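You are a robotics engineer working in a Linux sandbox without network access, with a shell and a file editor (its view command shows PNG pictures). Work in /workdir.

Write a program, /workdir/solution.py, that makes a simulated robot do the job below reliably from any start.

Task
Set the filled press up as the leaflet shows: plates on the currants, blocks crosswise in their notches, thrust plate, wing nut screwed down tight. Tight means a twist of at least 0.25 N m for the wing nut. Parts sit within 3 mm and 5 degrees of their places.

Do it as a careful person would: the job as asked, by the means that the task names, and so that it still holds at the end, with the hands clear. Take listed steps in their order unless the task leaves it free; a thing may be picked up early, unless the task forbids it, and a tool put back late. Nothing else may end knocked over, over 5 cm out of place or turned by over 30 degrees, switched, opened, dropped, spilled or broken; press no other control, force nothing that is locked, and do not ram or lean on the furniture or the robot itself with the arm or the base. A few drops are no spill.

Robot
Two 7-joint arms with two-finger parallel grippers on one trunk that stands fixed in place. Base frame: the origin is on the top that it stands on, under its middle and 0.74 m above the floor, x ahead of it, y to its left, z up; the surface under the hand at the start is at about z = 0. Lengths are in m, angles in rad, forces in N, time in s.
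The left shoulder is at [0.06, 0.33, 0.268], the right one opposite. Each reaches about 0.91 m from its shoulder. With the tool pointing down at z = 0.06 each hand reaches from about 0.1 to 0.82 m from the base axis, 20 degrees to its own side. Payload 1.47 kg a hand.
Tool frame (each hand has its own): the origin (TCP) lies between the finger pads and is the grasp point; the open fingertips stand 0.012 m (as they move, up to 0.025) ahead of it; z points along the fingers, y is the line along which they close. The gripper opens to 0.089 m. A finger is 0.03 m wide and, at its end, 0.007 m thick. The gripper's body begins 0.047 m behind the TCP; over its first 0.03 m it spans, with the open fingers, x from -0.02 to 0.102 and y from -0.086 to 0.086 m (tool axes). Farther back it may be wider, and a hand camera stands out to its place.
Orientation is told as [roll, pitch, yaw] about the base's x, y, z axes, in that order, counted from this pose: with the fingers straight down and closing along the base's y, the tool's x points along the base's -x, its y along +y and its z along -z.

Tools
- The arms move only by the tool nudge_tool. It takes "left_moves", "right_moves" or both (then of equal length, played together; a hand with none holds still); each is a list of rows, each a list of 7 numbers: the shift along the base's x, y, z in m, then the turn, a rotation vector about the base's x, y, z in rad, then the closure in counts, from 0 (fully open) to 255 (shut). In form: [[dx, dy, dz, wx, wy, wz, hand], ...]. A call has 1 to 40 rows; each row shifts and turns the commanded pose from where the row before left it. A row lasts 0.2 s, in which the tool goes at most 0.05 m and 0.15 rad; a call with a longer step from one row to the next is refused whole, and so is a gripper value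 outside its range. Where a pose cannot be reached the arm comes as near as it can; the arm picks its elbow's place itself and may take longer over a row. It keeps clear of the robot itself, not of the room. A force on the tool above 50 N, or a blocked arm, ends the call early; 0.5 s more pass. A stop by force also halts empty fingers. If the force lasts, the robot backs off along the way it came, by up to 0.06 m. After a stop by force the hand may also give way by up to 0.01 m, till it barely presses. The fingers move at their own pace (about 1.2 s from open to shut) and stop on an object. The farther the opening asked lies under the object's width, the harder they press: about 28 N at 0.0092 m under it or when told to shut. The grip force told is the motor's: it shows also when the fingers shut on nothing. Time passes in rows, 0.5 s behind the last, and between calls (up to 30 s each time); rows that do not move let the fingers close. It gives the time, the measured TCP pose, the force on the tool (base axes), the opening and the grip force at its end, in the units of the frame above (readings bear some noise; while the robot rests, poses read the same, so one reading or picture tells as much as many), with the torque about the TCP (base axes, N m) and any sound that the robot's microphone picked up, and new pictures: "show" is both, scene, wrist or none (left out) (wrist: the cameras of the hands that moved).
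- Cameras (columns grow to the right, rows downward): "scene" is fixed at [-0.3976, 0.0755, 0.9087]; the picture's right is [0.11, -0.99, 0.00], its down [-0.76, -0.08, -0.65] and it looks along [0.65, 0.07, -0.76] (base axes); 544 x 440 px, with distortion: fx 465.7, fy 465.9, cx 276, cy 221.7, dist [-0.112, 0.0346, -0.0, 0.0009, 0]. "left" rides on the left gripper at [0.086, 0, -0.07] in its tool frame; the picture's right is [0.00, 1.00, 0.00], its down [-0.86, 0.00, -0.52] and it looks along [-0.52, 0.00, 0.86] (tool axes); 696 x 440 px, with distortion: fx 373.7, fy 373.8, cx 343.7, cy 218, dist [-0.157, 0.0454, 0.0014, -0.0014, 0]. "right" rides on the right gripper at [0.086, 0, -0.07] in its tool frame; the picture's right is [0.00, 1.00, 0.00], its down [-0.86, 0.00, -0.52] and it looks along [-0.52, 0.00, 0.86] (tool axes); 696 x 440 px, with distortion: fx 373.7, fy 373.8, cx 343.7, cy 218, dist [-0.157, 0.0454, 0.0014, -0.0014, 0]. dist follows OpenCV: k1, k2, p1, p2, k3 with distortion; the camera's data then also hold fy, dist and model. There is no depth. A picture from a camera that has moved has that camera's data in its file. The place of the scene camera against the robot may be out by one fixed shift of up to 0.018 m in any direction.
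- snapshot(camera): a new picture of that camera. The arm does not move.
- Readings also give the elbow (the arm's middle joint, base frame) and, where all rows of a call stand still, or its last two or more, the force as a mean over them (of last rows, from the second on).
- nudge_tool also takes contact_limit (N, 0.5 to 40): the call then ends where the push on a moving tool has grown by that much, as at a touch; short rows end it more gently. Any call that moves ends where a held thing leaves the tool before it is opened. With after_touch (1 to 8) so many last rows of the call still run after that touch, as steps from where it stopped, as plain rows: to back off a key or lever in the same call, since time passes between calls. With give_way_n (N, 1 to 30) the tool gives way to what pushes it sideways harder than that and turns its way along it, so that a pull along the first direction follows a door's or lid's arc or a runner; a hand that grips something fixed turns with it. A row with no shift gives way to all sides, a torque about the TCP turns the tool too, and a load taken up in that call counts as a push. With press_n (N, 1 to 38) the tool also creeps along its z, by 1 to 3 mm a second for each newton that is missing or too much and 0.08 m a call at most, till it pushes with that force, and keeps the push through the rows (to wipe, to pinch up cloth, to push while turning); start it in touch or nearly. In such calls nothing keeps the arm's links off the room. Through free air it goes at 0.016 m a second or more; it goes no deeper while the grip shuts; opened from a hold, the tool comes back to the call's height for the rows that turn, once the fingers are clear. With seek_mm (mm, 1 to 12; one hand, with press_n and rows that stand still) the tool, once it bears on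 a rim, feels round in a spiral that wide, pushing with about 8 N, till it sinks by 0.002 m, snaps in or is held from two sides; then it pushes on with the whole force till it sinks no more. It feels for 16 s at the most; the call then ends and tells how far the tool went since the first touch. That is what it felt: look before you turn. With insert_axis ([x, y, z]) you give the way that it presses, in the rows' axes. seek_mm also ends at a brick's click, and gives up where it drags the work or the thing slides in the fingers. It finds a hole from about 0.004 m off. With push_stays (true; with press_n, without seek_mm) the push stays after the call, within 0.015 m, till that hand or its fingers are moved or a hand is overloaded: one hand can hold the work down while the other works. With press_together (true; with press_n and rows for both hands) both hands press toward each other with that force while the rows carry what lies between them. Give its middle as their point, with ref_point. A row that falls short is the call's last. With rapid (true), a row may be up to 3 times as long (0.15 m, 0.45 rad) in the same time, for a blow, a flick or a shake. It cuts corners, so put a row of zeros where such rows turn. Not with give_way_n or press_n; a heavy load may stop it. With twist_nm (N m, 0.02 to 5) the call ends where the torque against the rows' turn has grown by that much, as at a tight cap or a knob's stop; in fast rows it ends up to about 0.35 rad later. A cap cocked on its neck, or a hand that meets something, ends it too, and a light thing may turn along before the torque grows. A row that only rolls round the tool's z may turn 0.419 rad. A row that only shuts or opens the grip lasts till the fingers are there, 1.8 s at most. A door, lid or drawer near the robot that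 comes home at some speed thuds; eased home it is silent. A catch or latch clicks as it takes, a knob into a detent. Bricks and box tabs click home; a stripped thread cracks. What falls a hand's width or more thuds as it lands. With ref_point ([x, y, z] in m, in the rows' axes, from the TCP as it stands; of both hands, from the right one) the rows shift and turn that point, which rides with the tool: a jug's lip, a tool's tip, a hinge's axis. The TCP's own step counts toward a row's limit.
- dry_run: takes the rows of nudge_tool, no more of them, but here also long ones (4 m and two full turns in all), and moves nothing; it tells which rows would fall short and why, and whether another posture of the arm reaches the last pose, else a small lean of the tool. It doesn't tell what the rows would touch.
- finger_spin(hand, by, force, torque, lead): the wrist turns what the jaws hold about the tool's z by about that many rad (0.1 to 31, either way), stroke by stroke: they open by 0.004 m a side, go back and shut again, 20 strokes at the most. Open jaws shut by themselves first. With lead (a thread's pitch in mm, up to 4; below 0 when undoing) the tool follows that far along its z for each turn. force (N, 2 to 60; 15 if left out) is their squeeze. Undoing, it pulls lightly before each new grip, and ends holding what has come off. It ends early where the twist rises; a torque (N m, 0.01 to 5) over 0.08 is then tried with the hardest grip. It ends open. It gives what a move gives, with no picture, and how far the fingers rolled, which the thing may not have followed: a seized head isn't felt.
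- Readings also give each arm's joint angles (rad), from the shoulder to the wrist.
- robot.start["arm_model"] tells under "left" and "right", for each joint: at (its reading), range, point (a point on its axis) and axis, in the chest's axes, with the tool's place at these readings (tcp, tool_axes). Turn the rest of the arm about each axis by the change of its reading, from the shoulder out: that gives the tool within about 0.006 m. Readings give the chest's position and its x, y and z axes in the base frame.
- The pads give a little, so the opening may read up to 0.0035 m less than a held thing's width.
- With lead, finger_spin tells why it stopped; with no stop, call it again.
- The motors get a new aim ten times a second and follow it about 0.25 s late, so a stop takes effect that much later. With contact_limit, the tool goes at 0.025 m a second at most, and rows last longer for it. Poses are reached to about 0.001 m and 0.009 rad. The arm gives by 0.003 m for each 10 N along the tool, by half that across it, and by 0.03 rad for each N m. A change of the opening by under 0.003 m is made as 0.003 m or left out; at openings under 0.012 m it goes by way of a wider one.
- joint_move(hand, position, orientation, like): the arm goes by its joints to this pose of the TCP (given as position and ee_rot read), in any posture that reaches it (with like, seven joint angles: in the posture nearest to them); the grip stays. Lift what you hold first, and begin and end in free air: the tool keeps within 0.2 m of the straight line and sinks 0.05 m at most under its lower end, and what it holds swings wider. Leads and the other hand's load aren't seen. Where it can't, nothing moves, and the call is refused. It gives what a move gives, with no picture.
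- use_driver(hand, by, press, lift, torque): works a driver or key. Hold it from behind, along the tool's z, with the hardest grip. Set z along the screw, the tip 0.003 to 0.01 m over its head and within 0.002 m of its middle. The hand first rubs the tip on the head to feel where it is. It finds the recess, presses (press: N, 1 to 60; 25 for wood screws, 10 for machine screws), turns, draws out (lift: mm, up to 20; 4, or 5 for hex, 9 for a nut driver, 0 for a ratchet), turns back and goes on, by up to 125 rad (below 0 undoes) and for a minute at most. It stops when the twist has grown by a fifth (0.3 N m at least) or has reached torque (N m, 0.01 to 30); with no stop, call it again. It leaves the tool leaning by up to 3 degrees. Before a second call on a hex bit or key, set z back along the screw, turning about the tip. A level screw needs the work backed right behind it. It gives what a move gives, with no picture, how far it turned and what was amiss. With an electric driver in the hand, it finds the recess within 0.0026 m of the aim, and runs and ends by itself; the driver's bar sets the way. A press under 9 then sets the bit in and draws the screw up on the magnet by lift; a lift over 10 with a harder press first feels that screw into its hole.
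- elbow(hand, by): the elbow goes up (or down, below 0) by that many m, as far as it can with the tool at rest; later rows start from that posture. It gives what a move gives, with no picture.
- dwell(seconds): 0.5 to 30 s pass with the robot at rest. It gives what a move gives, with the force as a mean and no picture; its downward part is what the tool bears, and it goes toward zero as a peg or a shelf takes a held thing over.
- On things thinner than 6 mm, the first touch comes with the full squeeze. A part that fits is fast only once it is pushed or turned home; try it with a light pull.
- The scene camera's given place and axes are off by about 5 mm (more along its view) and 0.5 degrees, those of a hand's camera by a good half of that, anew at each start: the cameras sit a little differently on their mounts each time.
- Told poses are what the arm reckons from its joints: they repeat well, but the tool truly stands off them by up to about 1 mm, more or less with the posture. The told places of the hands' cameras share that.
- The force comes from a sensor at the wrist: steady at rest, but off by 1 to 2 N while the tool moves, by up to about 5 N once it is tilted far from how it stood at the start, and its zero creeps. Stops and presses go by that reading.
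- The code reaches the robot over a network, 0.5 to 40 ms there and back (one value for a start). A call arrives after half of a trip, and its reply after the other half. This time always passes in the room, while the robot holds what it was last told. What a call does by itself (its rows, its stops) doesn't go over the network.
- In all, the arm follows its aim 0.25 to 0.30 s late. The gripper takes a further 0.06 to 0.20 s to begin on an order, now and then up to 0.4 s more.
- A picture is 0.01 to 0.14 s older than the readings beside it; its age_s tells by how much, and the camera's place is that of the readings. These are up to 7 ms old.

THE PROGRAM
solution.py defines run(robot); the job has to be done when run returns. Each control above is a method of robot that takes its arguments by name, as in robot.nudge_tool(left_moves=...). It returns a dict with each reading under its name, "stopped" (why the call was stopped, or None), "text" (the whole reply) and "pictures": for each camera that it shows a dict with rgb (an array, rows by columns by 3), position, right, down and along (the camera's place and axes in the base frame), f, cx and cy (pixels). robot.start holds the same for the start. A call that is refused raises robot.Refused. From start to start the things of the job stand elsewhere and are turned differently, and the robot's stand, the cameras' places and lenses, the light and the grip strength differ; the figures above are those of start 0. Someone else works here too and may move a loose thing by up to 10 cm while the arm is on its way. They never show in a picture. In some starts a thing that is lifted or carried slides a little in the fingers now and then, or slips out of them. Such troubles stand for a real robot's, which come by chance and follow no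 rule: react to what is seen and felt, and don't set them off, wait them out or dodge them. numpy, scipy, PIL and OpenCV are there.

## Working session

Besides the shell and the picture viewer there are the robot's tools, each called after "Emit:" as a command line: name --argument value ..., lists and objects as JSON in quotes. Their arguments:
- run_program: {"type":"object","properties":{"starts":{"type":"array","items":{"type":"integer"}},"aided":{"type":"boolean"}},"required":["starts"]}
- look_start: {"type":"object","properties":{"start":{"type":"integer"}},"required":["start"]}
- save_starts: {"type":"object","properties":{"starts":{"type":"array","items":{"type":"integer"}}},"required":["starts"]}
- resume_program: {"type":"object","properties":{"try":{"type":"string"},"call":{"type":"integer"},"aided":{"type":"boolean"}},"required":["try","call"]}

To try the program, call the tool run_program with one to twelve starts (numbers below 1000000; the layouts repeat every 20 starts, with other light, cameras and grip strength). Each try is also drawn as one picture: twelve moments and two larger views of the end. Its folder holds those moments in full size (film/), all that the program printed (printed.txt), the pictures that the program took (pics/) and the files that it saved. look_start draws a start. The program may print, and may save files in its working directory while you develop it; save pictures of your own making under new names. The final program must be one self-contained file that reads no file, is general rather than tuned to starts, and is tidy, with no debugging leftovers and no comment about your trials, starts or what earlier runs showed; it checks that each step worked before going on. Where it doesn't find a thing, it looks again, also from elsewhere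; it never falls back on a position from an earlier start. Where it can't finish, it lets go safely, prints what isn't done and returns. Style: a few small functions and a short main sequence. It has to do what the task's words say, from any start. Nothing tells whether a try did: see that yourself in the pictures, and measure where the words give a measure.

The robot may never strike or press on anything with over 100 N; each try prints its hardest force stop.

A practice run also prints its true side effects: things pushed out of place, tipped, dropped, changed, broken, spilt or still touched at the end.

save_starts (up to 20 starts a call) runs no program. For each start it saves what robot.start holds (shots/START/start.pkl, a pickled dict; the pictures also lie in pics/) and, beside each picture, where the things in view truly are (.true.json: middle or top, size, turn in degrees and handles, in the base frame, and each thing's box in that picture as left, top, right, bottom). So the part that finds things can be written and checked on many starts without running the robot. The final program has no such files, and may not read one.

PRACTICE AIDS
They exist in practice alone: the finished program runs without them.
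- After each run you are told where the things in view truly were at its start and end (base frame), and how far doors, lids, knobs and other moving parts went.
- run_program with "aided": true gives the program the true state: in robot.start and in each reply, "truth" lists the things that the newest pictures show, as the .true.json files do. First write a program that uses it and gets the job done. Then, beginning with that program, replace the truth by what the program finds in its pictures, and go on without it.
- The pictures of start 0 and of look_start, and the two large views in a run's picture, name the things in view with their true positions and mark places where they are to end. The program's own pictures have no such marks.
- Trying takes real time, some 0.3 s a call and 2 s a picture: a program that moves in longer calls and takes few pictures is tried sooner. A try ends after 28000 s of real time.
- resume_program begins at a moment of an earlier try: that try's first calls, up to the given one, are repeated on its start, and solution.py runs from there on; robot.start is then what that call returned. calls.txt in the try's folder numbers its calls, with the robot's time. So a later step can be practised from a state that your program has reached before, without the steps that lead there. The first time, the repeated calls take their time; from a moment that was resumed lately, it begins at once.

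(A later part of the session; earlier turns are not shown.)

```bash
cd /workdir && cat src/a_geometry.py src/b_things.py src/c_vision.py
```

```text
"""Sets up a filled basket press: two plates, three crosswise layers of blocks, thrust plate, wing nut.

The hands' cameras find the press and the parts by fitting their shapes to the pictures. The nearer hand then takes
one part after the other, sees how it sits in the fingers, lowers it till it touches, and checks where it lies.

Poses are 4 x 4 matrices in the base frame. A part's frame lies in the middle of its underside (a plate's
under its batten), x along its length. The press's frame has x along the split between the plates.
"""
import collections
import contextlib
import itertools

import cv2
import numpy as np
from scipy.ndimage import binary_dilation
from scipy.sparse.csgraph import dijkstra
from scipy.spatial import ConvexHull
from scipy.spatial.transform import Rotation


class Trouble(Exception):
    """A step did not work, and may be tried again."""


class Impasse(Exception):
    """The job cannot go on."""


# ---------------------------------------------------------------- geometry

def pose(x=0.0, y=0.0, z=0.0, yaw=0.0, pitch=0.0, roll=0.0):
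    matrix = np.eye(4)
    matrix[:3, :3] = Rotation.from_euler('xyz', [roll, pitch, yaw]).as_matrix()
    matrix[:3, 3] = x, y, z
    return matrix


def numbers(matrix):
    """The inverse of pose(): x, y, z, yaw, pitch, roll."""
    return np.r_[matrix[:3, 3], Rotation.from_matrix(matrix[:3, :3]).as_euler('xyz')[::-1]]


def carry(matrix, points):
    return np.asarray(points) @ matrix[:3, :3].T + matrix[:3, 3]


def step_between(a, b):
    """The shift and the rotation vector, in base axes, that lead from pose a to pose b."""
    return np.r_[b[:3, 3] - a[:3, 3], Rotation.from_matrix(b[:3, :3] @ a[:3, :3].T).as_rotvec()]


def shifted(matrix, shift):
    return pose(*shift) @ matrix


def unit(vector):
    return vector / norm(vector)


def all_round(count, turns=1):
    """Evenly spread angles round the circle, or round 1 / turns of it."""
    return np.arange(count) * 2 * np.pi / count / turns


inv, norm = np.linalg.inv, np.linalg.norm
HALF_TURN, FLIP = pose(yaw=np.pi), pose(roll=np.pi)
DOWN = np.diag([-1.0, 1.0, -1.0, 1.0])      # the tool with its fingers straight down, at yaw 0


def rectangle(x0, x1, y0, y1, z):
    return np.array([[x0, y0, z], [x1, y0, z], [x1, y1, z], [x0, y1, z]])


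def arc(radius, z, start=0.0, end=2 * np.pi, count=33):
    angles = np.linspace(start, end, count)
    return np.c_[radius * np.cos(angles), radius * np.sin(angles), np.full(count, z)]


def solid(*corners):
    """A convex body, as the rows (nx, ny, nz, d) of its faces."""
    return np.unique(ConvexHull(np.vstack(corners)).equations.round(6), axis=0)


def box(x0, x1, y0, y1, z0, z1):
    return solid(rectangle(x0, x1, y0, y1, z0), rectangle(x0, x1, y0, y1, z1))


def cylinder(radius, z0, z1):
    return solid(arc(radius, z0, count=21), arc(radius, z1, count=21))


def placed(matrix, solids):
    """The solids, moved to a pose."""
    back = inv(matrix)
    return [faces @ back for faces in solids]


def distance(points, solids):
    """How far each point lies outside the solids, at least."""
    flat = points.reshape(-1, 3).T
    gaps = [(faces[:, :3] @ flat + faces[:, 3:]).max(0) for faces in solids]
    return np.min(gaps, axis=0).reshape(points.shape[:-1])


def hidden(eye, points, solids):
    """Which points lie behind one of the solids, seen from the eye."""
    result = np.zeros(len(points), bool)
    for faces in solids:
        height, rate = faces[:, :3] @ eye + faces[:, 3], (points - eye) @ faces[:, :3].T
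        crossing = -height / np.where(abs(rate) < 1e-9, 1e-9, rate)
        enter, leave = np.where(rate <= -1e-9, crossing, 0).max(1), np.where(rate <= -1e-9, 1, crossing).min(1)
        result |= (enter < leave) & (enter < 0.995)
    return result


def edges(path, spacing=0.002, closed=False):
    """Points along an edge of a face that looks up, each with one just ahead and one just above it.

    The brighter side is on the path's left.
    """
    path = np.vstack([path, path[:1]]) if closed else np.asarray(path, float)
    triples = []
    for a, b in zip(path[:-1], path[1:]):
        count = max(1, int(norm(b - a) / spacing))
        points = a + np.outer((np.arange(count) + 0.5) / count, b - a)
        triples.append(np.stack([points, points + unit(b - a) * 1e-4, points + [0, 0, 1e-4]], axis=1))
    return np.vstack(triples)


def beside(outline, *gaps):
    """Points that run round a closed anticlockwise outline at these gaps, inside it for gaps below zero."""
    triples = edges(outline, closed=True)
    outward = np.cross(triples[:, 1] - triples[:, 0], [0, 0, 1e4])
    return np.vstack([triples[:, 0] + gap * outward for gap in gaps])


# ---------------------------------------------------------------- the things

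CURRANTS, RIM, SPINDLE_TOP = 0.124, 0.1345, 0.233       # heights above the table
NOTCH = 0.032       # from a bar's middle to each notch, and from the spindle to each bar
LAP = 0.010         # how far two crossed bars sink into each other

Shape = collections.namedtuple('Shape', 'colour edges solids')
# The tool's pose in a held part's frame, the part's width there, and how far the fingers lean sideways as they take it.
Grip = collections.namedtuple('Grip', 'hold width lean')


def fingertip(opening):
    """How far the fingertips stand ahead of the tool's origin."""
    return 0.026 - 1.8 * opening ** 2


def grips_on(face, width, depth):
    """Straight, pitched and leaning grips from above a face, with the fingertips this deep below it."""
    slants = [(0, 0), (0.45, 0), (0.9, 0), (0, 0.3), (-0.45, 0), (-0.9, 0), (0, -0.3)]
    grips = []
    for yaw, (pitch, lean) in itertools.product((0, np.pi), slants):
        height = fingertip(width) * np.cos(pitch) + 0.015 * abs(np.sin(pitch)) - depth
        grips.append(Grip(face @ pose(0, 0, height, yaw, pitch) @ DOWN, width, lean))
    return grips


class Kind:
    """What is known about one sort of part: its looks, its shape, how it can lie and how it can be taken.

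    turns is how many ways round it looks the same; lies are the pitch and roll, in degrees, at which it may come
    to rest besides upright. holds are the grips that fit into the press, tops those that can stand it upright on
    the table. slack is how far x, y, z and the tilt may be off in the press.
    """

    def __init__(self, name, colour, height, turns, lines, solids, lies, holds, grips, slack):
        self.name, self.colour, self.height, self.solids, self.slack = name, colour, height, solids, slack
        self.edges, self.round = np.vstack(lines), turns > 2
        self.turns = [pose(yaw=yaw) for yaw in all_round(turns)]
        self.holds = [Grip(turn @ hold @ HALF_TURN @ DOWN, grips[0].width, lean)
                      for turn in self.turns for hold in holds for lean in (0, 0.15, -0.15)]
        self.grips = [grip._replace(hold=turn @ grip.hold) for turn in self.turns for grip in grips]
        self.tops = [grip for grip in self.grips if grip.hold[2, 2] < -0.5 and grip.hold[2, 0] > -0.6]
        self.points = self.edges[::len(self.edges) // 40, 0]
        attitudes = [pose(pitch=pitch, roll=roll) for pitch, roll in np.radians([(0, 0)] + lies)]
        self.rests = [pose(z=-carry(attitude, self.edges[:, 0])[:, 2].min()) @ attitude for attitude in attitudes]
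        outline = self.edges[ConvexHull(self.edges[:, 0, :2]).vertices, 0]
        outline[:, 2] = outline[:, 2].mean()
        self.pattern = [(colour, beside(outline, -0.003), 1), (colour, beside(outline, 0.012, 0.02), -1)]


def bar_top(top):
    """The edges of a bar's upper side: round its faces, along its notches and under their chamfers."""
    lines = [edges(rectangle(x0, x1, -0.01, 0.01, top), closed=True)
             for x0, x1 in ((-0.055, -0.0443), (-0.0197, 0.0197), (0.0443, 0.055))]
    for side, x in itertools.product((1, -1), (NOTCH, -NOTCH)):
        lines.append(edges([[side * (x + end), -side * 0.01, top - 0.005] for end in (-0.008, 0.008)]))
        lines.append(edges([[side * (x + 0.0108), side * y, top - 0.0015] for y in (0.01, -0.01)]))
    return np.vstack(lines)


def bar_solids(top, bottom):
    pieces = [(-0.0548, -0.044), (-0.02, 0.02), (0.044, 0.0548)]
    return ([box(-0.0548, 0.0548, -0.0098, 0.0098, bottom, top - 0.0053)]
            + [box(x0, x1, -0.0098, 0.0098, 0.0003, top - 0.0003) for x0, x1 in pieces])


def flanks(profile, half):
    """The edges of the upright sides, at y = +-half, of a part whose right half has this (x, z) profile in mm."""
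    path = np.c_[np.array(profile) / 1000, [half] * len(profile)]
    side = carry(pose(roll=np.pi / 2), np.vstack([edges(path), edges(path[::-1] * [-1, 1, 1])]))
    return np.vstack([side, carry(HALF_TURN, side)])


def rims(outline, height):
    """The lower and the upper edges of an upright wall round an anticlockwise outline."""
    points, ahead, _ = edges(outline, closed=True).swapaxes(0, 1)
    outside = points + np.cross(ahead - points, [0, 0, 1])
    return np.vstack([np.stack([points, ahead, outside], axis=1),
                      np.stack([points, 2 * points - ahead, outside], axis=1) + [0, 0, height]])


def half_disc(z, less=0.0):
    return arc(0.069 - less, z, 0.015, np.pi - 0.015, 15) - [0, NOTCH, 0]


PROFILE = [(0, 0), (19.7, 0), (21.2, 1.5), (21.2, 5), (42.8, 5), (42.8, 1.5), (44.3, 0), (55, 0)]
CUT_OUT = [[-0.069, -0.031], [-0.0097, -0.031], [-0.0097, -0.0226], [0.0097, -0.0226], [0.0097, -0.031]]
DISC = np.vstack([np.c_[CUT_OUT, [0] * 5], half_disc(0)[:-1]])
PLATE = Kind(
    'pressing plate', 'wood', 0.032, 1,
    [bar_top(0.032), edges(DISC + [0, 0, 0.012], closed=True),
     carry(FLIP, edges(DISC[::-1] * [1, -1, 1], closed=True)), rims(DISC, 0.012),
     flanks([(55, 12)] + [(x, 32 - z) for x, z in PROFILE[::-1]], 0.01)],
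    bar_solids(0.032, 0.01) + [solid(half_disc(0.0003, 0.001), half_disc(0.0117, 0.001))],
    lies=[(0, 180), (0, 136), (0, 90), (0, 216)], holds=[pose(-0.039, 0, 0.043), pose(0.039, 0, 0.043, np.pi)],
    grips=sum((grips_on(pose(x, 0, 0.032), 0.02, 0.016) for x in (0, -0.039, 0.039)), [])
    + grips_on(pose(0, 0.003) @ FLIP, 0.068, 0.012)
    + grips_on(pose(0, 0.037, 0.006, roll=-np.pi / 2), 0.012, 0.02)
    + grips_on(pose(0.035, -0.031, 0.006, roll=np.pi / 2), 0.012, 0.016),
    slack=(0.0018, 0.0014, 0.008, 0.045))

BLOCK = Kind(
    'press block', 'wood', 0.024, 2,
    [bar_top(0.024), carry(FLIP, bar_top(0)), flanks(PROFILE + [(x, 24 - z) for x, z in PROFILE[::-1]], 0.01)],
    bar_solids(0.024, 0.0053), lies=[(0, 90), (90, 0)], holds=[pose(-0.038, 0, 0.0375)],
    grips=sum((grips_on(pose(x, 0, 0.012, roll=roll) @ pose(z=0.022 - width / 2), width, 0.016)
               for roll, width in zip(all_round(4), (0.02, 0.024) * 2) for x in (0, -0.042)), []),
    slack=(0.0028, 0.0028, 0.0022, 0.045))

THRUST = Kind(
    'thrust plate', 'dark', 0.018, 12,
    [edges(arc(0.044, 0.005)), edges(arc(0.009, 0.018))]
    + [carry(FLIP, edges(arc(radius, 0))) for radius in (0.044, 0.009)],
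    [cylinder(0.043, 0.0003, 0.0047), cylinder(0.0175, 0.0003, 0.0177)],
    lies=[(0, 180)], holds=[pose(z=0.0315)],
    grips=grips_on(pose(z=0.018), 0.036, 0.012)[:3] + grips_on(FLIP, 0.087, 0.016)[2:3],
    slack=(0.0028, 0.0028, 0.003, 0.06))

WING = [(16, 9), (41.5, 16.3), (43.2, 32.5), (40.2, 36.7), (26, 36.7), (16, 27.8)]
NUT_HALF = np.vstack([edges(arc(0.016, 0.025, 0.5, 2.64, 11))] + [
    carry(pose(x0, 0, z0, 0, np.arctan2(z0 - z1, x1 - x0)) @ FLIP, edges(side))
    for (x0, z0), (x1, z1) in np.stack([WING[:-1], WING[1:]], axis=1) / 1000
    for side in np.split(rectangle(0, np.hypot(x1 - x0, z1 - z0), -0.004, 0.004, 0), 2)])
NUT = Kind(
    'wing nut', 'red', 0.037, 2,
    [NUT_HALF, carry(HALF_TURN, NUT_HALF), edges(arc(0.0082, 0.027)[::-1]), carry(FLIP, edges(arc(0.016, 0))),
     carry(FLIP, edges(arc(0.0082, 0)[::-1])), flanks(WING, 0.004), flanks([(16, 1), (16, 9)], 0)],
    [cylinder(0.015, 0.0003, 0.024), box(-0.041, 0.041, -0.0035, 0.0035, 0.016, 0.026),
     box(0.028, 0.041, -0.0035, 0.0035, 0.016, 0.0367), box(-0.041, -0.028, -0.0035, 0.0035, 0.016, 0.0367)],
    lies=[(0, 90), (16, 90), (-16, 90), (0, 140), (0, 180)], holds=[pose(z=0.031)],
    grips=grips_on(pose(z=0.027), 0.032, 0.02) + grips_on(pose(0.036, 0, 0.037), 0.008, 0.017)
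    + grips_on(FLIP, 0.032, 0.014) + grips_on(pose(0, -0.016, 0.0135, roll=np.pi / 2), 0.027, 0.022),
    slack=(0.005, 0.005, 0.02, 0.12))
KINDS = PLATE, BLOCK, THRUST, NUT


class Part:
    """One part. It is not sure if it has fallen, or if it was not clearly seen."""

    def __init__(self, kind, place, sure=True):
        self.kind, self.place, self.sure = kind, place, sure

    def points(self):
        return carry(self.place, self.kind.points)

    def solids(self):
        return placed(self.place, self.kind.solids)

    def core(self):
        """Points well inside the part."""
        return 0.55 * self.points() + 0.45 * self.points().mean(0)

    def overlaps(self, other):
        return distance(self.core(), other.solids()).min() < -0.001

    def sits_in(self, slot):
        off = inv(slot) @ self.place
        askew = abs(off[1, 0]) if self.kind.colour == 'wood' else 0
        facing = off[0, 0] > 0 or self.kind is not PLATE
        return facing and (abs(np.r_[off[:3, 3], max(np.arccos(min(off[2, 2], 1)), askew)]) < self.kind.slack).all()


def solids_of(parts):
    return [faces for part in parts for faces in part.solids()]


# The fixed things. A pattern lists level points that should have a colour (weight above 0) or should not (below 0).
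STAVE = edges(rectangle(0.0712, 0.079, -0.0094, 0.0094, RIM), 0.003, closed=True)
STAVES = np.vstack([carry(pose(yaw=yaw), STAVE) for yaw in all_round(20)])
SPINDLE = solid(arc(0.009, 0, count=21), arc(0.009, SPINDLE_TOP - 0.004, count=21), arc(0.005, SPINDLE_TOP, count=21))
PRESS = [SPINDLE, cylinder(0.086, 0, CURRANTS), cylinder(0.1, 0, 0.062), box(-0.118, 0.118, -0.013, 0.013, 0, 0.03),
         box(-0.013, 0.013, -0.118, 0.118, 0, 0.03)] + placed(pose(0.1, 0.1), [cylinder(0.04, 0, 0.046)])
PRESS_PATTERN = [('red', np.vstack([arc(radius, RIM - 0.01) for radius in (0.03, 0.045, 0.06)]), 0.7),
                 ('red', arc(0.075, RIM, count=60), -0.5), ('wood', arc(0.075, RIM, count=60), 0.5),
                 ('wood', arc(0.125, RIM, count=60), -0.2)]
SPOUT = np.linspace([0.073, 0.073, 0.04], [0.086, 0.086, 0.04], 9)
FEET = np.vstack([arc(radius, 0.004, turn - 0.07, turn + 0.07, 5) for radius in (0.1, 0.11) for turn in all_round(4)])
SPOUT_PATTERN = [('red', SPOUT, 0.5), ('red', FEET, 0.4), ('paper', arc(0.033, 0.024) + [0.1, 0.1, 0], 0.3)]

SHEET = pose(y=0.097, yaw=np.pi, roll=np.pi / 3)        # the leaflet leans back on a stand; y runs up its face
LEAFLET = Shape('paper', carry(SHEET, edges(rectangle(-0.21, 0.21, 0, 0.297, 0), 0.006, closed=True)),
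                [solid(rectangle(-0.213, 0.213, -0.1, 0.099, 0), rectangle(-0.213, 0.213, -0.1, -0.054, 0.267))])
LEAFLET_PATTERN = [('paper', carry(SHEET, np.linspace([x0, y, 0], [x1, y, 0], 30)), weight) for x0, x1, y, weight in (
< truncated lines 320-392 >
...f pixels(self, points):
        return np.clip(self.project(points) + 0.5, 0, np.array(self.free.shape[::-1]) - 1).astype(int).T

    def shows(self, points, solids=()):
        column, row = self.pixels(points)
        inside = self.free[row, column] > 0
        inside[inside] = ~hidden(self.camera[:3, 3], points[inside], self.blind + list(solids))
        return inside

    def shows_plainly(self, part, solids):
        near = norm((part.place - self.camera)[:3, 3]) < 0.5
        return near and self.shows(part.points() + [0, 0, 0.002], solids).mean() > 0.9

    def patch(self):
        """The middle and the half width of the patch of table that the picture shows."""
        eye, along = self.camera[:3, 3], self.camera[:3, 2]
        return eye + along * eye[2] / max(-along[2], 0.6), min(0.5, 1.3 * eye[2])


def lookup(image, pixels):
    return cv2.remap(image, pixels.astype(np.float32), None, cv2.INTER_CUBIC, borderMode=cv2.BORDER_REPLICATE)


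def nearest_edges(image, pairs, reach):
    """For projected edge points: the outward normal, the way along it to the best edge, and its strength."""
    ahead = pairs[:, 1] - pairs[:, 0]
    normal = np.c_[-ahead[:, 1], ahead[:, 0]] / (norm(ahead, axis=1, keepdims=True) + 1e-12)
    ways = np.arange(-reach - 1, reach + 1.01, 0.5)
    profile = lookup(image, pairs[:, :1] + ways[:, None] * normal[:, None])
    fall, ways = profile[:, :-2] - profile[:, 2:], ways[1:-1]
    fall = np.maximum(fall, -0.5 * fall)        # a shadow may swap an edge's bright and dark sides
    before, peak, after = fall[:, :-2], fall[:, 1:-1], fall[:, 2:]
    peak = np.where((peak >= before) & (peak > after), np.maximum(peak, 0), 0)
    best = np.arange(len(peak)), (np.sqrt(peak) * (1.3 - (ways[1:-1] / reach) ** 2)).argmax(1)
    bend = np.maximum(2 * peak[best] - before[best] - after[best], 1e-6)
    way = ways[1:-1][best[1]] + np.clip(0.25 * (after[best] - before[best]) / bend, -0.25, 0.25)
    return normal, way, peak[best]


def align(projected, images, spread, reaches):
    """The parameters at which projected(parameters) lies on the images' edges, and the share that does.

    spread tells how far from zero each parameter is likely to be; reaches are the search widths in pixels.
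    """
    values, spread = np.zeros(len(spread)), np.asarray(spread, float)
    for reach in reaches:
        pairs = projected(values)
        found = [nearest_edges(image, part, reach) for image, part in zip(images, pairs)]
        normal, way, strength = (np.concatenate(column) for column in zip(*found))
        here = np.vstack(pairs)[:, 0]
        slopes = np.transpose([((np.vstack(projected(values + nudge))[:, 0] - here) * normal).sum(1) / 1e-5
                               for nudge in 1e-5 * np.eye(len(values))]) * spread
        change = np.zeros(len(values))
        for softness in np.array([0.6, 0.4, 0.25, 0.25]) * reach:
            weight = np.clip(strength / 0.03, 0, 1) ** 2 / (1 + ((way - slopes @ change) / softness) ** 2) ** 2
            change = np.linalg.solve((slopes.T * weight) @ slopes + np.eye(len(values)),
                                     (slopes.T * weight) @ way - values / spread)
        values = values + change * spread
    return values, np.mean((abs(way - slopes @ change) < 0.9) & (strength > 0.012))


def top_view(views, channel, points, solids):
    """The channel's mean over the views at a grid of points; a middling value where none shows them."""
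    total, count = np.full(points.shape[:2], 0.004), np.full(points.shape[:2], 0.01)
    for view in views:
        shown = view.shows(points.reshape(-1, 3), solids).reshape(count.shape)
        total, count = total + shown * lookup(view.channel(channel), view.project(points)), count + shown
    return (total / count).astype(np.float32)


def resemblance(views, pattern, place, solids):
    return sum(weight * top_view(views, channel, carry(place, points)[None], solids).mean()
               for channel, points, weight in pattern)


def search(views, pattern, middle, span, cell, yaws, solids=(), most=1):
    """The places within span of the middle that best match a pattern of (channel, level points, weight).

    Gives up to `most` pairs of score and pose, the best first.
    """
    steps = np.arange(-round(span / cell), round(span / cell) + 1) * cell
    x, y = np.meshgrid(middle[0] + steps, middle[1] + steps)
    reach = int(max(norm(points[:, :2], axis=1).max() for _, points, _ in pattern) / cell) + 2
    scores = np.zeros((len(yaws),) + x.shape, np.float32)
    for layer in {(channel, points[0, 2]) for channel, points, _ in pattern}:
        image = top_view(views, layer[0], np.dstack([x, y, np.full(x.shape, layer[1])]), solids)
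        for score, yaw in zip(scores, yaws):
            kernel = np.zeros((2 * reach + 1, 2 * reach + 1), np.float32)
            for channel, points, weight in pattern:
                if (channel, points[0, 2]) == layer:
                    cells = np.rint(carry(pose(yaw=yaw), points) / cell).astype(int) + reach
                    np.add.at(kernel, (cells[:, 1], cells[:, 0]), weight / len(points))
            score += cv2.filter2D(image - 0.4, -1, kernel, borderType=cv2.BORDER_CONSTANT) + 0.4 * kernel.sum()
    best, found = scores.max(0), []
    for _ in range(most):
        at = np.unravel_index(best.argmax(), best.shape)
        found.append((best[at], pose(x[at], y[at], 0, yaws[scores[:, at[0], at[1]].argmax()])))
        best[np.hypot(x - x[at], y - y[at]) < 0.028] = -1
    return found


def seen_edges(view, kind, place, solids):
    """The edges of those faces of a part that look at the camera; none if most of them are hidden."""
    rays = carry(inv(place), view.camera[:3, 3]) - kind.edges[:, 0]
    facing = kind.edges[((kind.edges[:, 2] - kind.edges[:, 0]) * rays).sum(1) > 0.5e-4 * norm(rays, axis=1)]
    shown = facing[view.shows(carry(place, facing[:, 0]), list(solids) + placed(place, kind.solids))]
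    return shown[:, :2] if len(shown) > max(25, 0.25 * len(facing)) else []


def refine(views, kind, start, spread, solids, reaches):
    """One descent from start to the nearest edges; gives the pose and the share of the edges that fit."""
    shown = [(view, pairs) for view in views for pairs in [seen_edges(view, kind, start, solids)] if len(pairs)]
    if not shown:
        return start, 0.0
    values, share = align(lambda values: [view.project(carry(start @ pose(*values), pairs)) for view, pairs in shown],
                          [view.channel(kind.colour + ' edge') for view, _ in shown], spread, reaches)
    return start @ pose(*values), share


def best_of(fits):
    return max(fits, key=lambda fitted: fitted[1])


# How uncertain a part's pose is (x, y, z, yaw, pitch, roll), and hops that get a fit off a neighbouring edge.
SHIFTS = [pose(sign * x) for x in (0.002, 0.005, 0.009) for sign in (1, -1)]
SLIDES = SHIFTS + [pose(z=z) for z in (-0.005, -0.002, 0.002)] + [pose(pitch=a) for a in (-0.1, -0.04, 0.04, 0.1)]
SWAYS = [hop for sign in (1, -1) for hop in (pose(y=sign * 0.004), pose(yaw=sign * 0.12))]
TILTS = [hop for angle in (0.27, -0.27) for hop in (pose(roll=angle), pose(yaw=angle))]
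ON_TABLE = (0.01, 0.01, 1e-6, 0.2), SHIFTS + SWAYS
IN_HAND = (0.003, 0.001, 0.002, 0.01, 0.03, 0.003), SLIDES
ANYHOW = (0.004, 0.004, 0.004, 0.06, 0.06, 0.06), SLIDES + SWAYS + TILTS


def fit(views, kind, start, freedom, solids=()):
    """The pose near start at which a part's edges lie on those in the views, and the share of them that do."""
    spread, hops = freedom
    place, share = refine(views, kind, start, spread, solids, (7, 4, 2.5, 2))
    while 0.1 < share < 0.8:
        better = best_of(refine(views, kind, place @ hop, spread, solids, (5, 3, 2)) for hop in hops)
        if better[1] < share + 0.04:
            break
        place, share = better
    return place, share


def grounded(view, kind, place):
    """One picture tells distance poorly, so a part that nearly touches the table goes along the ray till it does."""
    points = carry(place, kind.edges[:, 0])
    ray, gap = points.mean(0) - view.camera[:3, 3], points[:, 2].min()
    return shifted(place, -gap * ray / ray[2]) if abs(gap) < 0.008 else place


def find_again(views, part, solids, thorough):
    """Fits a part near its old place. One that stood flat on the table is taken to do so still, at least at first."""
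    flat = part.place[2, 2] > 0.999 and abs(part.place[2, 3]) < 0.001
    place, share = fit(views, part.kind, part.place, ON_TABLE if flat else ANYHOW, solids)
    if flat and thorough and share <= 0.5:
        place, share = fit(views, part.kind, part.place, ANYHOW, solids)
    return grounded(views[0], part.kind, place) if len(views) == 1 else place, share


def spot(views, kind, middle, span, solids):
    """The parts of one kind that seem to stand upright on the table, each as (colour match, edge share, part)."""
    found, centre = [], pose(*kind.pattern[0][1].mean(0)[:2])
    yaws = [0] if kind.round else all_round(60)
    for match, guess in search(views, kind.pattern, middle, span, span / 130, yaws, solids, most=10):
        if match > 0.5:
            starts = [guess, guess @ centre @ HALF_TURN @ inv(centre)] if kind is PLATE else [guess]
            place, share = best_of(fit(views, kind, start, ON_TABLE, solids) for start in starts)
            found.append((match, share, Part(kind, place)))
    return [seen for seen in found if seen[1] > 0.6]


# A fallen part may lie anywhere and anyhow. It is looked for in a grid of voxels, with edges in these directions.
VOXEL, GRID = 0.004, (181, 181, 105)
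DIRECTIONS = np.vstack([arc(1, 0, 0, np.pi, 9)[:-1], arc(0.87, 0.5, count=13)[:-1], arc(0.45, 0.89, count=7)[:-1]])


def colour_clues(view, colour, points):
    column, row = view.pixels(points)
    return view.channel(colour)[row, column]


def has_its_colour(views, part, solids):
    core = part.core()
    clues = np.concatenate([colour_clues(view, part.kind.colour, core[view.shows(core, solids)]) for view in views])
    return clues.sum() > 0.3 * len(clues)


def edge_clues(view, colour, points):
    """For each direction and point, how near the picture has an edge that would run so."""
    across, down = (cv2.Sobel(1000 * view.channel(colour + ' edge'), -1, *order) for order in ((1, 0), (0, 1)))
    plain, slope = cv2.Canny(np.int16(across), np.int16(down), 40, 80, L2gradient=True) == 0, np.arctan2(across, -down)
    ways = np.array([cv2.distanceTransform(np.uint8(plain | (abs(np.cos(slope - angle)) < 0.93)), cv2.DIST_L2, 3)
                     for angle in all_round(8, 2)])
    (column, row), here = view.pixels(points), view.project(points)
    slopes = np.array([np.arctan2(*(view.project(points + 0.001 * way) - here).T[::-1]) for way in DIRECTIONS])
    return np.maximum(1 - ways[np.rint(slopes * 8 / np.pi).astype(int) % 8, row, column] / 6, 0)


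def agreement(views, clues, colour, points, solids):
    """The mean of the clues over those views that show each point."""
    shown = [view.shows(points, solids) for view in views]
    return sum(clues(view, colour, points) * there for view, there in zip(views, shown)) / (sum(shown) + 0.3)


def voxel_points(middle, voxels):
    cells = np.transpose(np.unravel_index(voxels, GRID)) - [GRID[0] // 2, GRID[1] // 2, 20]
    return [*middle[:2], 0] + VOXEL * cells


def unknown_matter(views, colour, middle, solids):
    """The voxels outside the solids that have the colour in all views, and their edges' strength by direction."""
    layers = np.arange(np.prod(GRID), dtype=np.int32).reshape(GRID)[20:-20, 20:-20, 20:-20].reshape(GRID[0] - 40, -1)
    matter, volume = np.zeros(np.prod(GRID), bool), np.zeros((len(DIRECTIONS), np.prod(GRID)), np.uint8)
    for layer in layers:
        layer = layer[sum(colour_clues(view, colour, voxel_points(middle, layer)) for view in views) > 1.2]
        layer = layer[abs(distance(voxel_points(middle, layer), solids + [TABLE]) - 0.035) < 0.036]
        matter[layer] = agreement(views, colour_clues, colour, voxel_points(middle, layer), solids) > 0.6
    near = np.flatnonzero(binary_dilation(matter.reshape(GRID)))
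    points = voxel_points(middle, near)
    apart = distance(points, solids + [TABLE]) > 0.002
    volume[:, near] = agreement(views, edge_clues, colour, points, solids) ** 2 * np.where(apart, 100, 30)
    return near[apart & matter[near]], volume


def rough_poses(views, kind, middle, solids):
    """Tries a part in many attitudes on the unknown matter; gives the poses that match best, a few for each spot."""
    matter, volume = unknown_matter(views, kind.colour, middle, solids)
    if not len(matter):
        return []
    random, centre, guesses = np.random.default_rng(0), kind.points.mean(0), []
    for rest, spread in list(itertools.product(kind.rests, (0.01, 0.15, 0.4))) * (1200 // len(kind.rests)):
        attitude = pose(0, 0, 0, random.uniform(0, 2 * np.pi), *random.normal(0, spread, 2)) @ rest
        lines = (random.permutation(kind.edges) - centre) @ attitude[:3, :3].T
        lines = lines[np.argsort(lines[:, 2, 2] - lines[:, 0, 2] < 0.4e-4, kind='stable')[:64]]
        cells = np.rint(lines[:, 0] / VOXEL).astype(int) @ [GRID[1] * GRID[2], GRID[2], 1]
        cells += abs((lines[:, 1] - lines[:, 0]) @ DIRECTIONS.T).argmax(1) * volume.shape[1]
        scores = volume.ravel()[cells[:12, None] + matter].sum(0, dtype=np.int16)
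        likely = matter[np.argsort(scores, kind='stable')[-600:]]
        scores = volume.ravel()[cells[:, None] + likely].sum(0)
        guesses.append((scores.max(), voxel_points(middle, likely[scores.argmax()]), attitude))
    spots, poses = [], []
    for _, at, attitude in sorted(guesses, key=lambda guess: guess[0], reverse=True):
        if len(spots) < 24 and sum(norm(at - other) < 0.015 for other in spots) < 6:
            spots.append(at)
            poses.append(shifted(attitude, at - carry(attitude, centre)))
    return poses


def hunt(views, kind, middle, solids, slots):
    """Parts of one kind near the middle in any attitude, or in one of the slots, as spot() gives them."""
    def judged(place, share):
        gaps = distance(carry(place, kind.edges[:, 0]), solids + [TABLE])       # a part neither floats nor sinks in
        witnesses = sum(len(seen_edges(view, kind, place, solids)) > 0 for view in views)
        return place, (share - 10 * max(abs(gaps.min()) - 0.005, 0)) * np.mean(gaps > -0.004) * (witnesses > 1)

    fits = [judged(*refine(views, kind, start, 2 * np.array(ANYHOW[0]), solids, (9, 6, 4, 2.5, 2)))
            for start in rough_poses(views, kind, middle, solids)]
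    starts = [place for place, _ in sorted(fits, key=lambda fitted: -fitted[1])[:5]] + slots
    fits = [judged(*fit(views, kind, start, ANYHOW, solids)) for start in starts]
    print('  hunted', [('%.2f' % share, mm(place)) for place, share in fits if share > 0.4])  # DEBUG
    return [(1, share, Part(kind, place)) for place, share in fits if share > 0.6]
```

```bash
cd /workdir && cat src/d_arm.py src/e_motion.py
```

```text
# ---------------------------------------------------------------- the arms

# Balls that cover an arm that stands straight up: joints before the ball, place from the shoulder, radius.
ARM_BALLS = np.array([
    [0, 0, 0, -0.24, 0.065], [0, 0, 0, -0.18, 0.06], [0, 0, 0, -0.12, 0.06], [1, 0, 0, -0.06, 0.06],
    [1, 0, 0, 0, 0.07], [2, 0, 0.075, 0, 0.065], [2, 0, 0.07, 0.06, 0.06], [2, 0, 0.02, 0.12, 0.06],
    [2, 0, 0, 0.18, 0.055], [3, 0.02, 0, 0.24, 0.055], [3, 0.053, 0, 0.293, 0.06], [4, 0.053, -0.07, 0.293, 0.065],
    [4, 0.01, -0.07, 0.34, 0.06], [4, -0.015, -0.03, 0.39, 0.055], [4, -0.025, 0, 0.44, 0.05],
    [5, -0.025, 0, 0.49, 0.05], [5, -0.025, -0.02, 0.54, 0.05], [5, -0.025, -0.05, 0.59, 0.045],
    [5, -0.025, -0.06, 0.635, 0.048], [6, -0.025, 0, 0.635, 0.05], [6, -0.1, 0, 0.63, 0.055],
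    [6, -0.1, 0, 0.68, 0.05], [7, -0.1, 0, 0.73, 0.048]])


def hand_balls(opening):
    """Balls that cover the gripper and its camera, in the tool frame."""
    half, tip = opening / 2, fingertip(opening)
    side = [[x, half + 0.004, z, 0.008] for x in (-0.008, 0.008) for z in (tip - 0.007, tip - 0.02)]
    side += [[0, half + 0.012, -0.018, 0.016], [0, 0.035 + 0.6 * half, -0.05, 0.024], [0, 0.02, -0.1, 0.04]]
    middle = [[0, 0, -0.066, 0.028], [-0.04, 0, -0.095, 0.026], [0.05, 0, -0.09, 0.026], [0.088, 0, -0.08, 0.03]]
    return np.vstack([side, np.array(side) * [1, -1, 1, 1], middle])


def finger_solids(opening):
    """What the fingers hide from the hand's camera, in the tool frame."""
    half, tip = opening / 2, fingertip(opening) + 0.001
    finger = [box(-0.0165, 0.0165, half, half + 0.014, tip - 0.055, tip),
              solid(rectangle(-0.019, 0.019, half + 0.006, half + 0.022, tip - 0.036),
                    rectangle(-0.019, 0.019, 0.01, 0.048 + 0.8 * half, -0.05))]
    return finger + placed(HALF_TURN, finger)


class Linkage:
    """The kinematics of one arm. Its methods take many postures at once."""

    def __init__(self, start, hand):
        model, chest = start['arm_model'][hand], np.array(start['chest position'])
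        self.range = np.array(model['range']) + [0.12, -0.12]
        self.range[3] = 0.03, self.range[3, 1] + 0.07
        self.points, self.axes = model['point'] + chest, model['axis'] / norm(model['axis'], axis=1, keepdims=True)
        tool = np.eye(4)
        tool[:3, :3] = Rotation.from_matrix(np.transpose(model['tool_axes'])).as_matrix()
        tool[:3, 3] = model['tcp'] + chest
        upright = self.links(-np.array([model['at']]))[0]
        self.points = np.array([carry(link, point) for link, point in zip(upright, self.points)])
        self.axes = np.array([link[:3, :3] @ axis for link, axis in zip(upright, self.axes)])
        self.tool, self.shoulder, self.sense = upright[7] @ tool, self.points[1], np.sign(self.axes[0, 2])

    def links(self, postures):
        """How each link has moved from where it is when the arm stands straight up."""
        turns = np.tile(np.eye(4), (len(postures), 8, 1, 1))
        spins = Rotation.from_rotvec((postures[..., None] * self.axes).reshape(-1, 3)).as_matrix().reshape(-1, 7, 3, 3)
        turns[:, 1:, :3, :3] = spins
        turns[:, 1:, :3, 3] = self.points - np.einsum('njab,jb->nja', spins, self.points)
        for joint in range(2, 8):
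            turns[:, joint] = turns[:, joint - 1] @ turns[:, joint]
        return turns

    def tools(self, postures):
        return self.links(postures)[:, 7] @ self.tool

    def balls(self, postures, on_tool):
        """The middles and the radii of the balls of the arm and of those that ride on its tool."""
        links = self.links(postures)
        middles = np.c_[ARM_BALLS[:, 1:4] * [1, self.sense, 1] + self.shoulder, np.ones(len(ARM_BALLS))]
        arm = np.einsum('nbij,bj->nbi', links[:, ARM_BALLS[:, 0].astype(int), :3], middles)
        tool = np.einsum('nij,bj->nbi', (links[:, 7] @ self.tool)[:, :3], np.c_[on_tool[:, :3], np.ones(len(on_tool))])
        return np.concatenate([arm, tool], axis=1), np.r_[ARM_BALLS[:, 4], on_tool[:, 3]]

    def solve(self, goals, postures):
        """Postures for the tool poses, from those given and with the same third joint, and which get there."""
        goals, postures = np.asarray(goals), np.array(postures, float)
        for _ in range(40):
            links = self.links(postures)
            tools = links[:, 7] @ self.tool
            turn = Rotation.from_matrix(goals[:, :3, :3] @ tools[:, :3, :3].swapaxes(1, 2)).as_rotvec()
            error = np.c_[goals[:, :3, 3] - tools[:, :3, 3], 0.3 * turn]
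            axes = np.einsum('njab,jb->nja', links[:, :7, :3, :3], self.axes) * (np.arange(7) != 2)[:, None]
            points = np.einsum('njab,jb->nja', links[:, :7, :3, :3], self.points) + links[:, :7, :3, 3]
            slopes = np.concatenate([np.cross(axes, tools[:, None, :3, 3] - points), 0.3 * axes], axis=2)
            damped = slopes.swapaxes(1, 2) @ slopes + 2e-4 * np.eye(6)
            step = (slopes @ np.linalg.solve(damped, error[..., None]))[..., 0]
            postures = np.clip(postures + step / np.maximum(1, abs(step).max(1, keepdims=True) / 0.4), *self.range.T)
            if abs(step).max() < 1e-4:
                break
        return postures, norm(error, axis=1) < 5e-4

    def guesses(self, goal):
        """Elbow-up postures to start solve() from: the arm in an upright plane, and leaning to either side."""
        sense, (dx, dy) = self.sense, goal[:2, 3] - self.shoulder[:2]
        bearing = np.arctan2(dy, dx)
        roll = (numbers(goal @ DOWN)[3] - bearing) % (2 * np.pi) - np.pi
        return np.array([[sense * (bearing - 0.7 * lean), 0.3, sense * lean, 1.9, 0, 1, -sense * roll]
                         for lean in (0, 0.6, -0.6)])


LEVERS = np.array([0.7, 0.7, 0.4, 0.55, 0.3, 0.3, 0.12])      # how far each joint moves the arm, m per rad
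Option = collections.namedtuple('Option', 'cost label posture')


class Arm:
    """One arm: its readings, its camera, and moves that keep clear of everything the bench knows."""

    def __init__(self, bench, hand):
        self.bench, self.hand, self.linkage = bench, hand, Linkage(bench.state, hand)
        self.lens = inv(self.tool()) @ camera_of(bench.state['pictures'][hand])
        self.rest = np.array([0.9 * np.sign(self.linkage.shoulder[1]) * self.linkage.sense, -0.5, 0, 0.8, 0, 1.9, 0])
        self.closure, self.parked, self.trail = 0, False, []
        self.held, self.held_width = None, 0.0      # held is a Part in the tool frame

    def reading(self, name):
        return np.array(self.bench.state[f'{self.hand}_{name}'])

    def tool(self):
        return pose(*self.reading('position'), *self.reading('ee_rot')[::-1]) @ DOWN

    def other(self):
        return next(arm for arm in self.bench.arms if arm is not self)

    def on_tool(self, opening=None):
        """Balls that cover the hand and what it holds; with an opening given, the empty hand."""
        hand = hand_balls(opening or self.reading('grip_width'))
        if opening or not self.held:
            return hand
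        return np.vstack([hand, np.pad(self.held.points(), ((0, 0), (0, 1)), constant_values=0.002)])

    def balls(self, resting=False):
        posture = self.rest if resting else self.reading('joint angles')
        middles, radii = self.linkage.balls(posture[None], self.on_tool())
        return np.c_[middles[0], radii]

    def view(self):
        """The newest picture of this hand's camera."""
        blind = [faces for arm in self.bench.arms
                 for faces in placed(arm.tool(), finger_solids(arm.reading('grip_width')))]
        return View(self.bench.state['pictures'][self.hand], self.tool() @ self.lens, blind,
                    np.vstack([self.balls()[:12], self.other().balls()[:len(ARM_BALLS)]]))

    def look(self):
        self.rows([np.zeros(6)], show='wrist')
        return self.view()

    def gaps(self, postures, solids, opening=None, alone=False):
        """For each posture, the gap from each moving ball to each solid and to each other ball."""
        middles, radii = self.linkage.balls(postures, self.on_tool(opening))
        others = self.other().balls(resting=alone)
        middles = middles.astype(np.float32)
        balls = np.concatenate([middles[:, :9], np.tile(np.float32(others[:, :3]), (len(middles), 1, 1))], axis=1)
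        apart = (middles ** 2).sum(2)[..., None] + (balls ** 2).sum(2)[:, None] - 2 * middles @ balls.swapaxes(1, 2)
        gaps = [np.sqrt(abs(apart)) - np.float32(np.r_[radii[:9], others[:, 3]])]
        gaps[0][:, :len(ARM_BALLS) - 5, :9] = 1
        gaps += [distance(middles, [np.float32(faces)])[..., None] for faces in solids]
        return (np.concatenate(gaps, axis=2) - np.float32(radii[:, None]))[:, 5:]

    def options(self, ways, solids, opening=None, alone=False):
        """Those of the ways, pairs of a label and a list of tool poses, that the arm can go; the roomiest first.

        Each option has the posture at the way's first pose. With alone, the other arm is taken to be parked.
        """
        if not ways:
            return []
        paths, now = np.array([path for _, path in ways]), self.reading('joint angles')
        index = np.repeat(np.arange(len(paths)), 3)
        postures = np.vstack([self.linkage.guesses(path[0]) for path in paths])
        first, cost = postures, abs(postures[:, 2] - now[2]) if self.held else 0.3 * abs(postures[:, 2])
        for stage in range(paths.shape[1]):
            postures, good = self.linkage.solve(paths[index, stage], postures)
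            first = postures if stage == 0 else first
            index, postures, first, cost = index[good], postures[good], first[good], cost[good]
            if not len(index):
                return []
            gaps = self.gaps(postures, solids, opening, alone)
            links, hand = gaps[:, :len(ARM_BALLS) - 5].min((1, 2)), gaps[:, len(ARM_BALLS) - 5:].min((1, 2))
            cost = cost + 8 * np.maximum(0.04 - links, 0) + 15 * np.maximum((0.008 if stage else 0.03) - hand, 0)
            cost = cost + np.maximum(abs(postures[:, [3, 6]] - [1.65, 0]) - [1.15, 2.5], 0).sum(1)
            good = (links > 0.008) & (hand > (0.012 if stage == 0 else -0.001))
            index, postures, first, cost = index[good], postures[good], first[good], cost[good]
            if not len(index):
                return []
        cost = cost + 0.1 * abs(first - now) @ LEVERS
        return [Option(cost[best], ways[index[best]][0], first[best]) for best in np.argsort(cost)]

    def stopovers(self, end):
        """Postures near one end of a route: the tool raised straight, raised and shifted at random, and folded up."""
        tool = self.linkage.tools(end[None])[0]
        out = (tool[:3, 3] - self.linkage.shoulder) * [1, 1, 0]
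        tools = [shifted(tool, out * pull * (0.4 / norm(out) - 1) + [0, 0, max(0.06, level - tool[2, 3])])
                 for level, pull in itertools.product((0, 0.25, 0.35, 0.48), (0, 0.5, 1))]
        draws = np.random.default_rng(0).uniform(-1, 1, (80, 6)) * np.linspace(0.2, 1, 80)[:, None]
        tools += [shifted(tool, [0.2 * x, 0.2 * y, 0.05 + 0.3 * abs(z)]) @ pose(0, 0, 0, yaw, 0.5 * pitch, 0.5 * roll)
                  for x, y, z, yaw, pitch, roll in draws]
        postures, good = self.linkage.solve(tools, [end] * len(tools))
        return np.vstack([postures[good], np.r_[end[0], self.rest[1:]], np.r_[end[0], self.rest[1:4], end[4:]]])

    def route(self, goal):
        """Postures that lead to the goal with room all the way; none if there is no such way."""
        ends = np.array([self.reading('joint angles'), goal])
        nodes, solids = np.vstack([ends, *self.trail, *map(self.stopovers, ends)]), self.bench.obstacles()
        at_ends = self.gaps(ends, solids).min(0)

        def penalties(postures):
            gaps = self.gaps(postures, solids)
            room = np.where(gaps < at_ends - 0.004, gaps, 1).min((1, 2))
            return np.where(room > 0.012, 30 * np.maximum(0.04 - room, 0), np.inf)

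        lengths, penalty = abs(nodes[:, None] - nodes) @ LEVERS + 0.1, penalties(nodes)
        costs, checked, best = lengths + np.maximum.outer(penalty, penalty), set(), (np.inf, [])
        while len(checked) < 250:
            least, towards = dijkstra(costs, indices=1, return_predecessors=True)
            if best[0] <= least[0] + 1e-6 + 0.02 * len(checked):
                break
            way = [0]
            while way[-1] != 1:
                way.append(towards[way[-1]])
            for a, b in set(zip(way, way[1:])) - checked:
                checked.add((a, b))
                between = np.linspace(nodes[a], nodes[b], int(lengths[a, b] / 0.02))
                costs[a, b] = costs[b, a] = lengths[a, b] + penalties(between).max()
            best = min(best, (costs[way[:-1], way[1:]].sum(), way))
        return list(nodes[best[1]])

    def swing(self, posture):
        x, y, z, yaw, pitch, roll = numbers(self.linkage.tools(posture[None])[0] @ DOWN).tolist()
        return self.bench.call('joint_move', hand=self.hand, position=[x, y, z], orientation=[roll, pitch, yaw],
                               like=posture.tolist())

    def follow(self, route):
        """Goes along a route, gently if it carries something; tells whether it was stopped."""
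        def cut(size):
            return np.vstack([np.linspace(a, b, int(size(abs(b - a))) + 2)[1:] for a, b in zip(route, route[1:])])

        self.parked, self.trail = False, route
        if not self.held:
            return any(map(self.swing, cut(lambda turns: turns[:5].max() / 1.1)))
        if abs(route[-1] - route[0])[[2, 4]].max() > 0.3:
            return any(map(self.swing, cut(lambda turns: turns @ LEVERS / 0.2)))
        tools = [self.tool(), *self.linkage.tools(cut(lambda turns: max(turns @ LEVERS / 0.04, turns.sum() / 0.13)))]
        return self.rows([step_between(a, b) for a, b in zip(tools, tools[1:])])

    def travel(self, options):
        """Goes to the first of the options that a route leads to, and gives its label."""
        for option in options[:12]:
            route = self.route(option.posture)
            with contextlib.suppress(self.bench.robot.Refused):
                if route and self.follow(route):
                    raise Trouble(f'the {self.hand} arm was stopped on its way')
                if route:
                    return option.label
        if options and not (self.held or self.parked or options[0].posture is self.rest):
            self.park()
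            return self.travel(options)
        raise Trouble(f'the {self.hand} arm finds no clear way')

    def rows(self, steps, **how):
        """Runs rows of shift and turn; tells whether they were stopped."""
        rows = [[*map(float, step), self.closure] for step in steps]
        return any(self.bench.call('nudge_tool', **{self.hand + '_moves': rows[first:first + 40]}, **how)
                   for first in range(0, len(rows), 40))

    def move(self, step, pace=0.02, **how):
        """A straight move by at most pace a row; tells whether it was stopped."""
        step = np.pad(step, (0, 6 - len(step)))
        count = int(max(norm(step[:3]) / pace, norm(step[3:]) / 0.12)) + 1
        return self.rows([step / count] * count, **how)

    def glide(self, goal, pace=0.02, **how):
        return self.move(step_between(self.tool(), goal), pace, **how)

    def back_off(self, way, pace=0.02):
        self.glide(self.tool() @ pose(z=-way), pace)

    def fingers(self, opening):
        self.closure = int(round(255 * max(0, 1 - opening / 0.089)))
        self.rows([np.zeros(6)])

    def park(self):
        """Folds the arm up over its own base, turned outward."""
        if not self.parked:
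            self.travel([Option(0, None, self.rest)])
        self.parked = True
```

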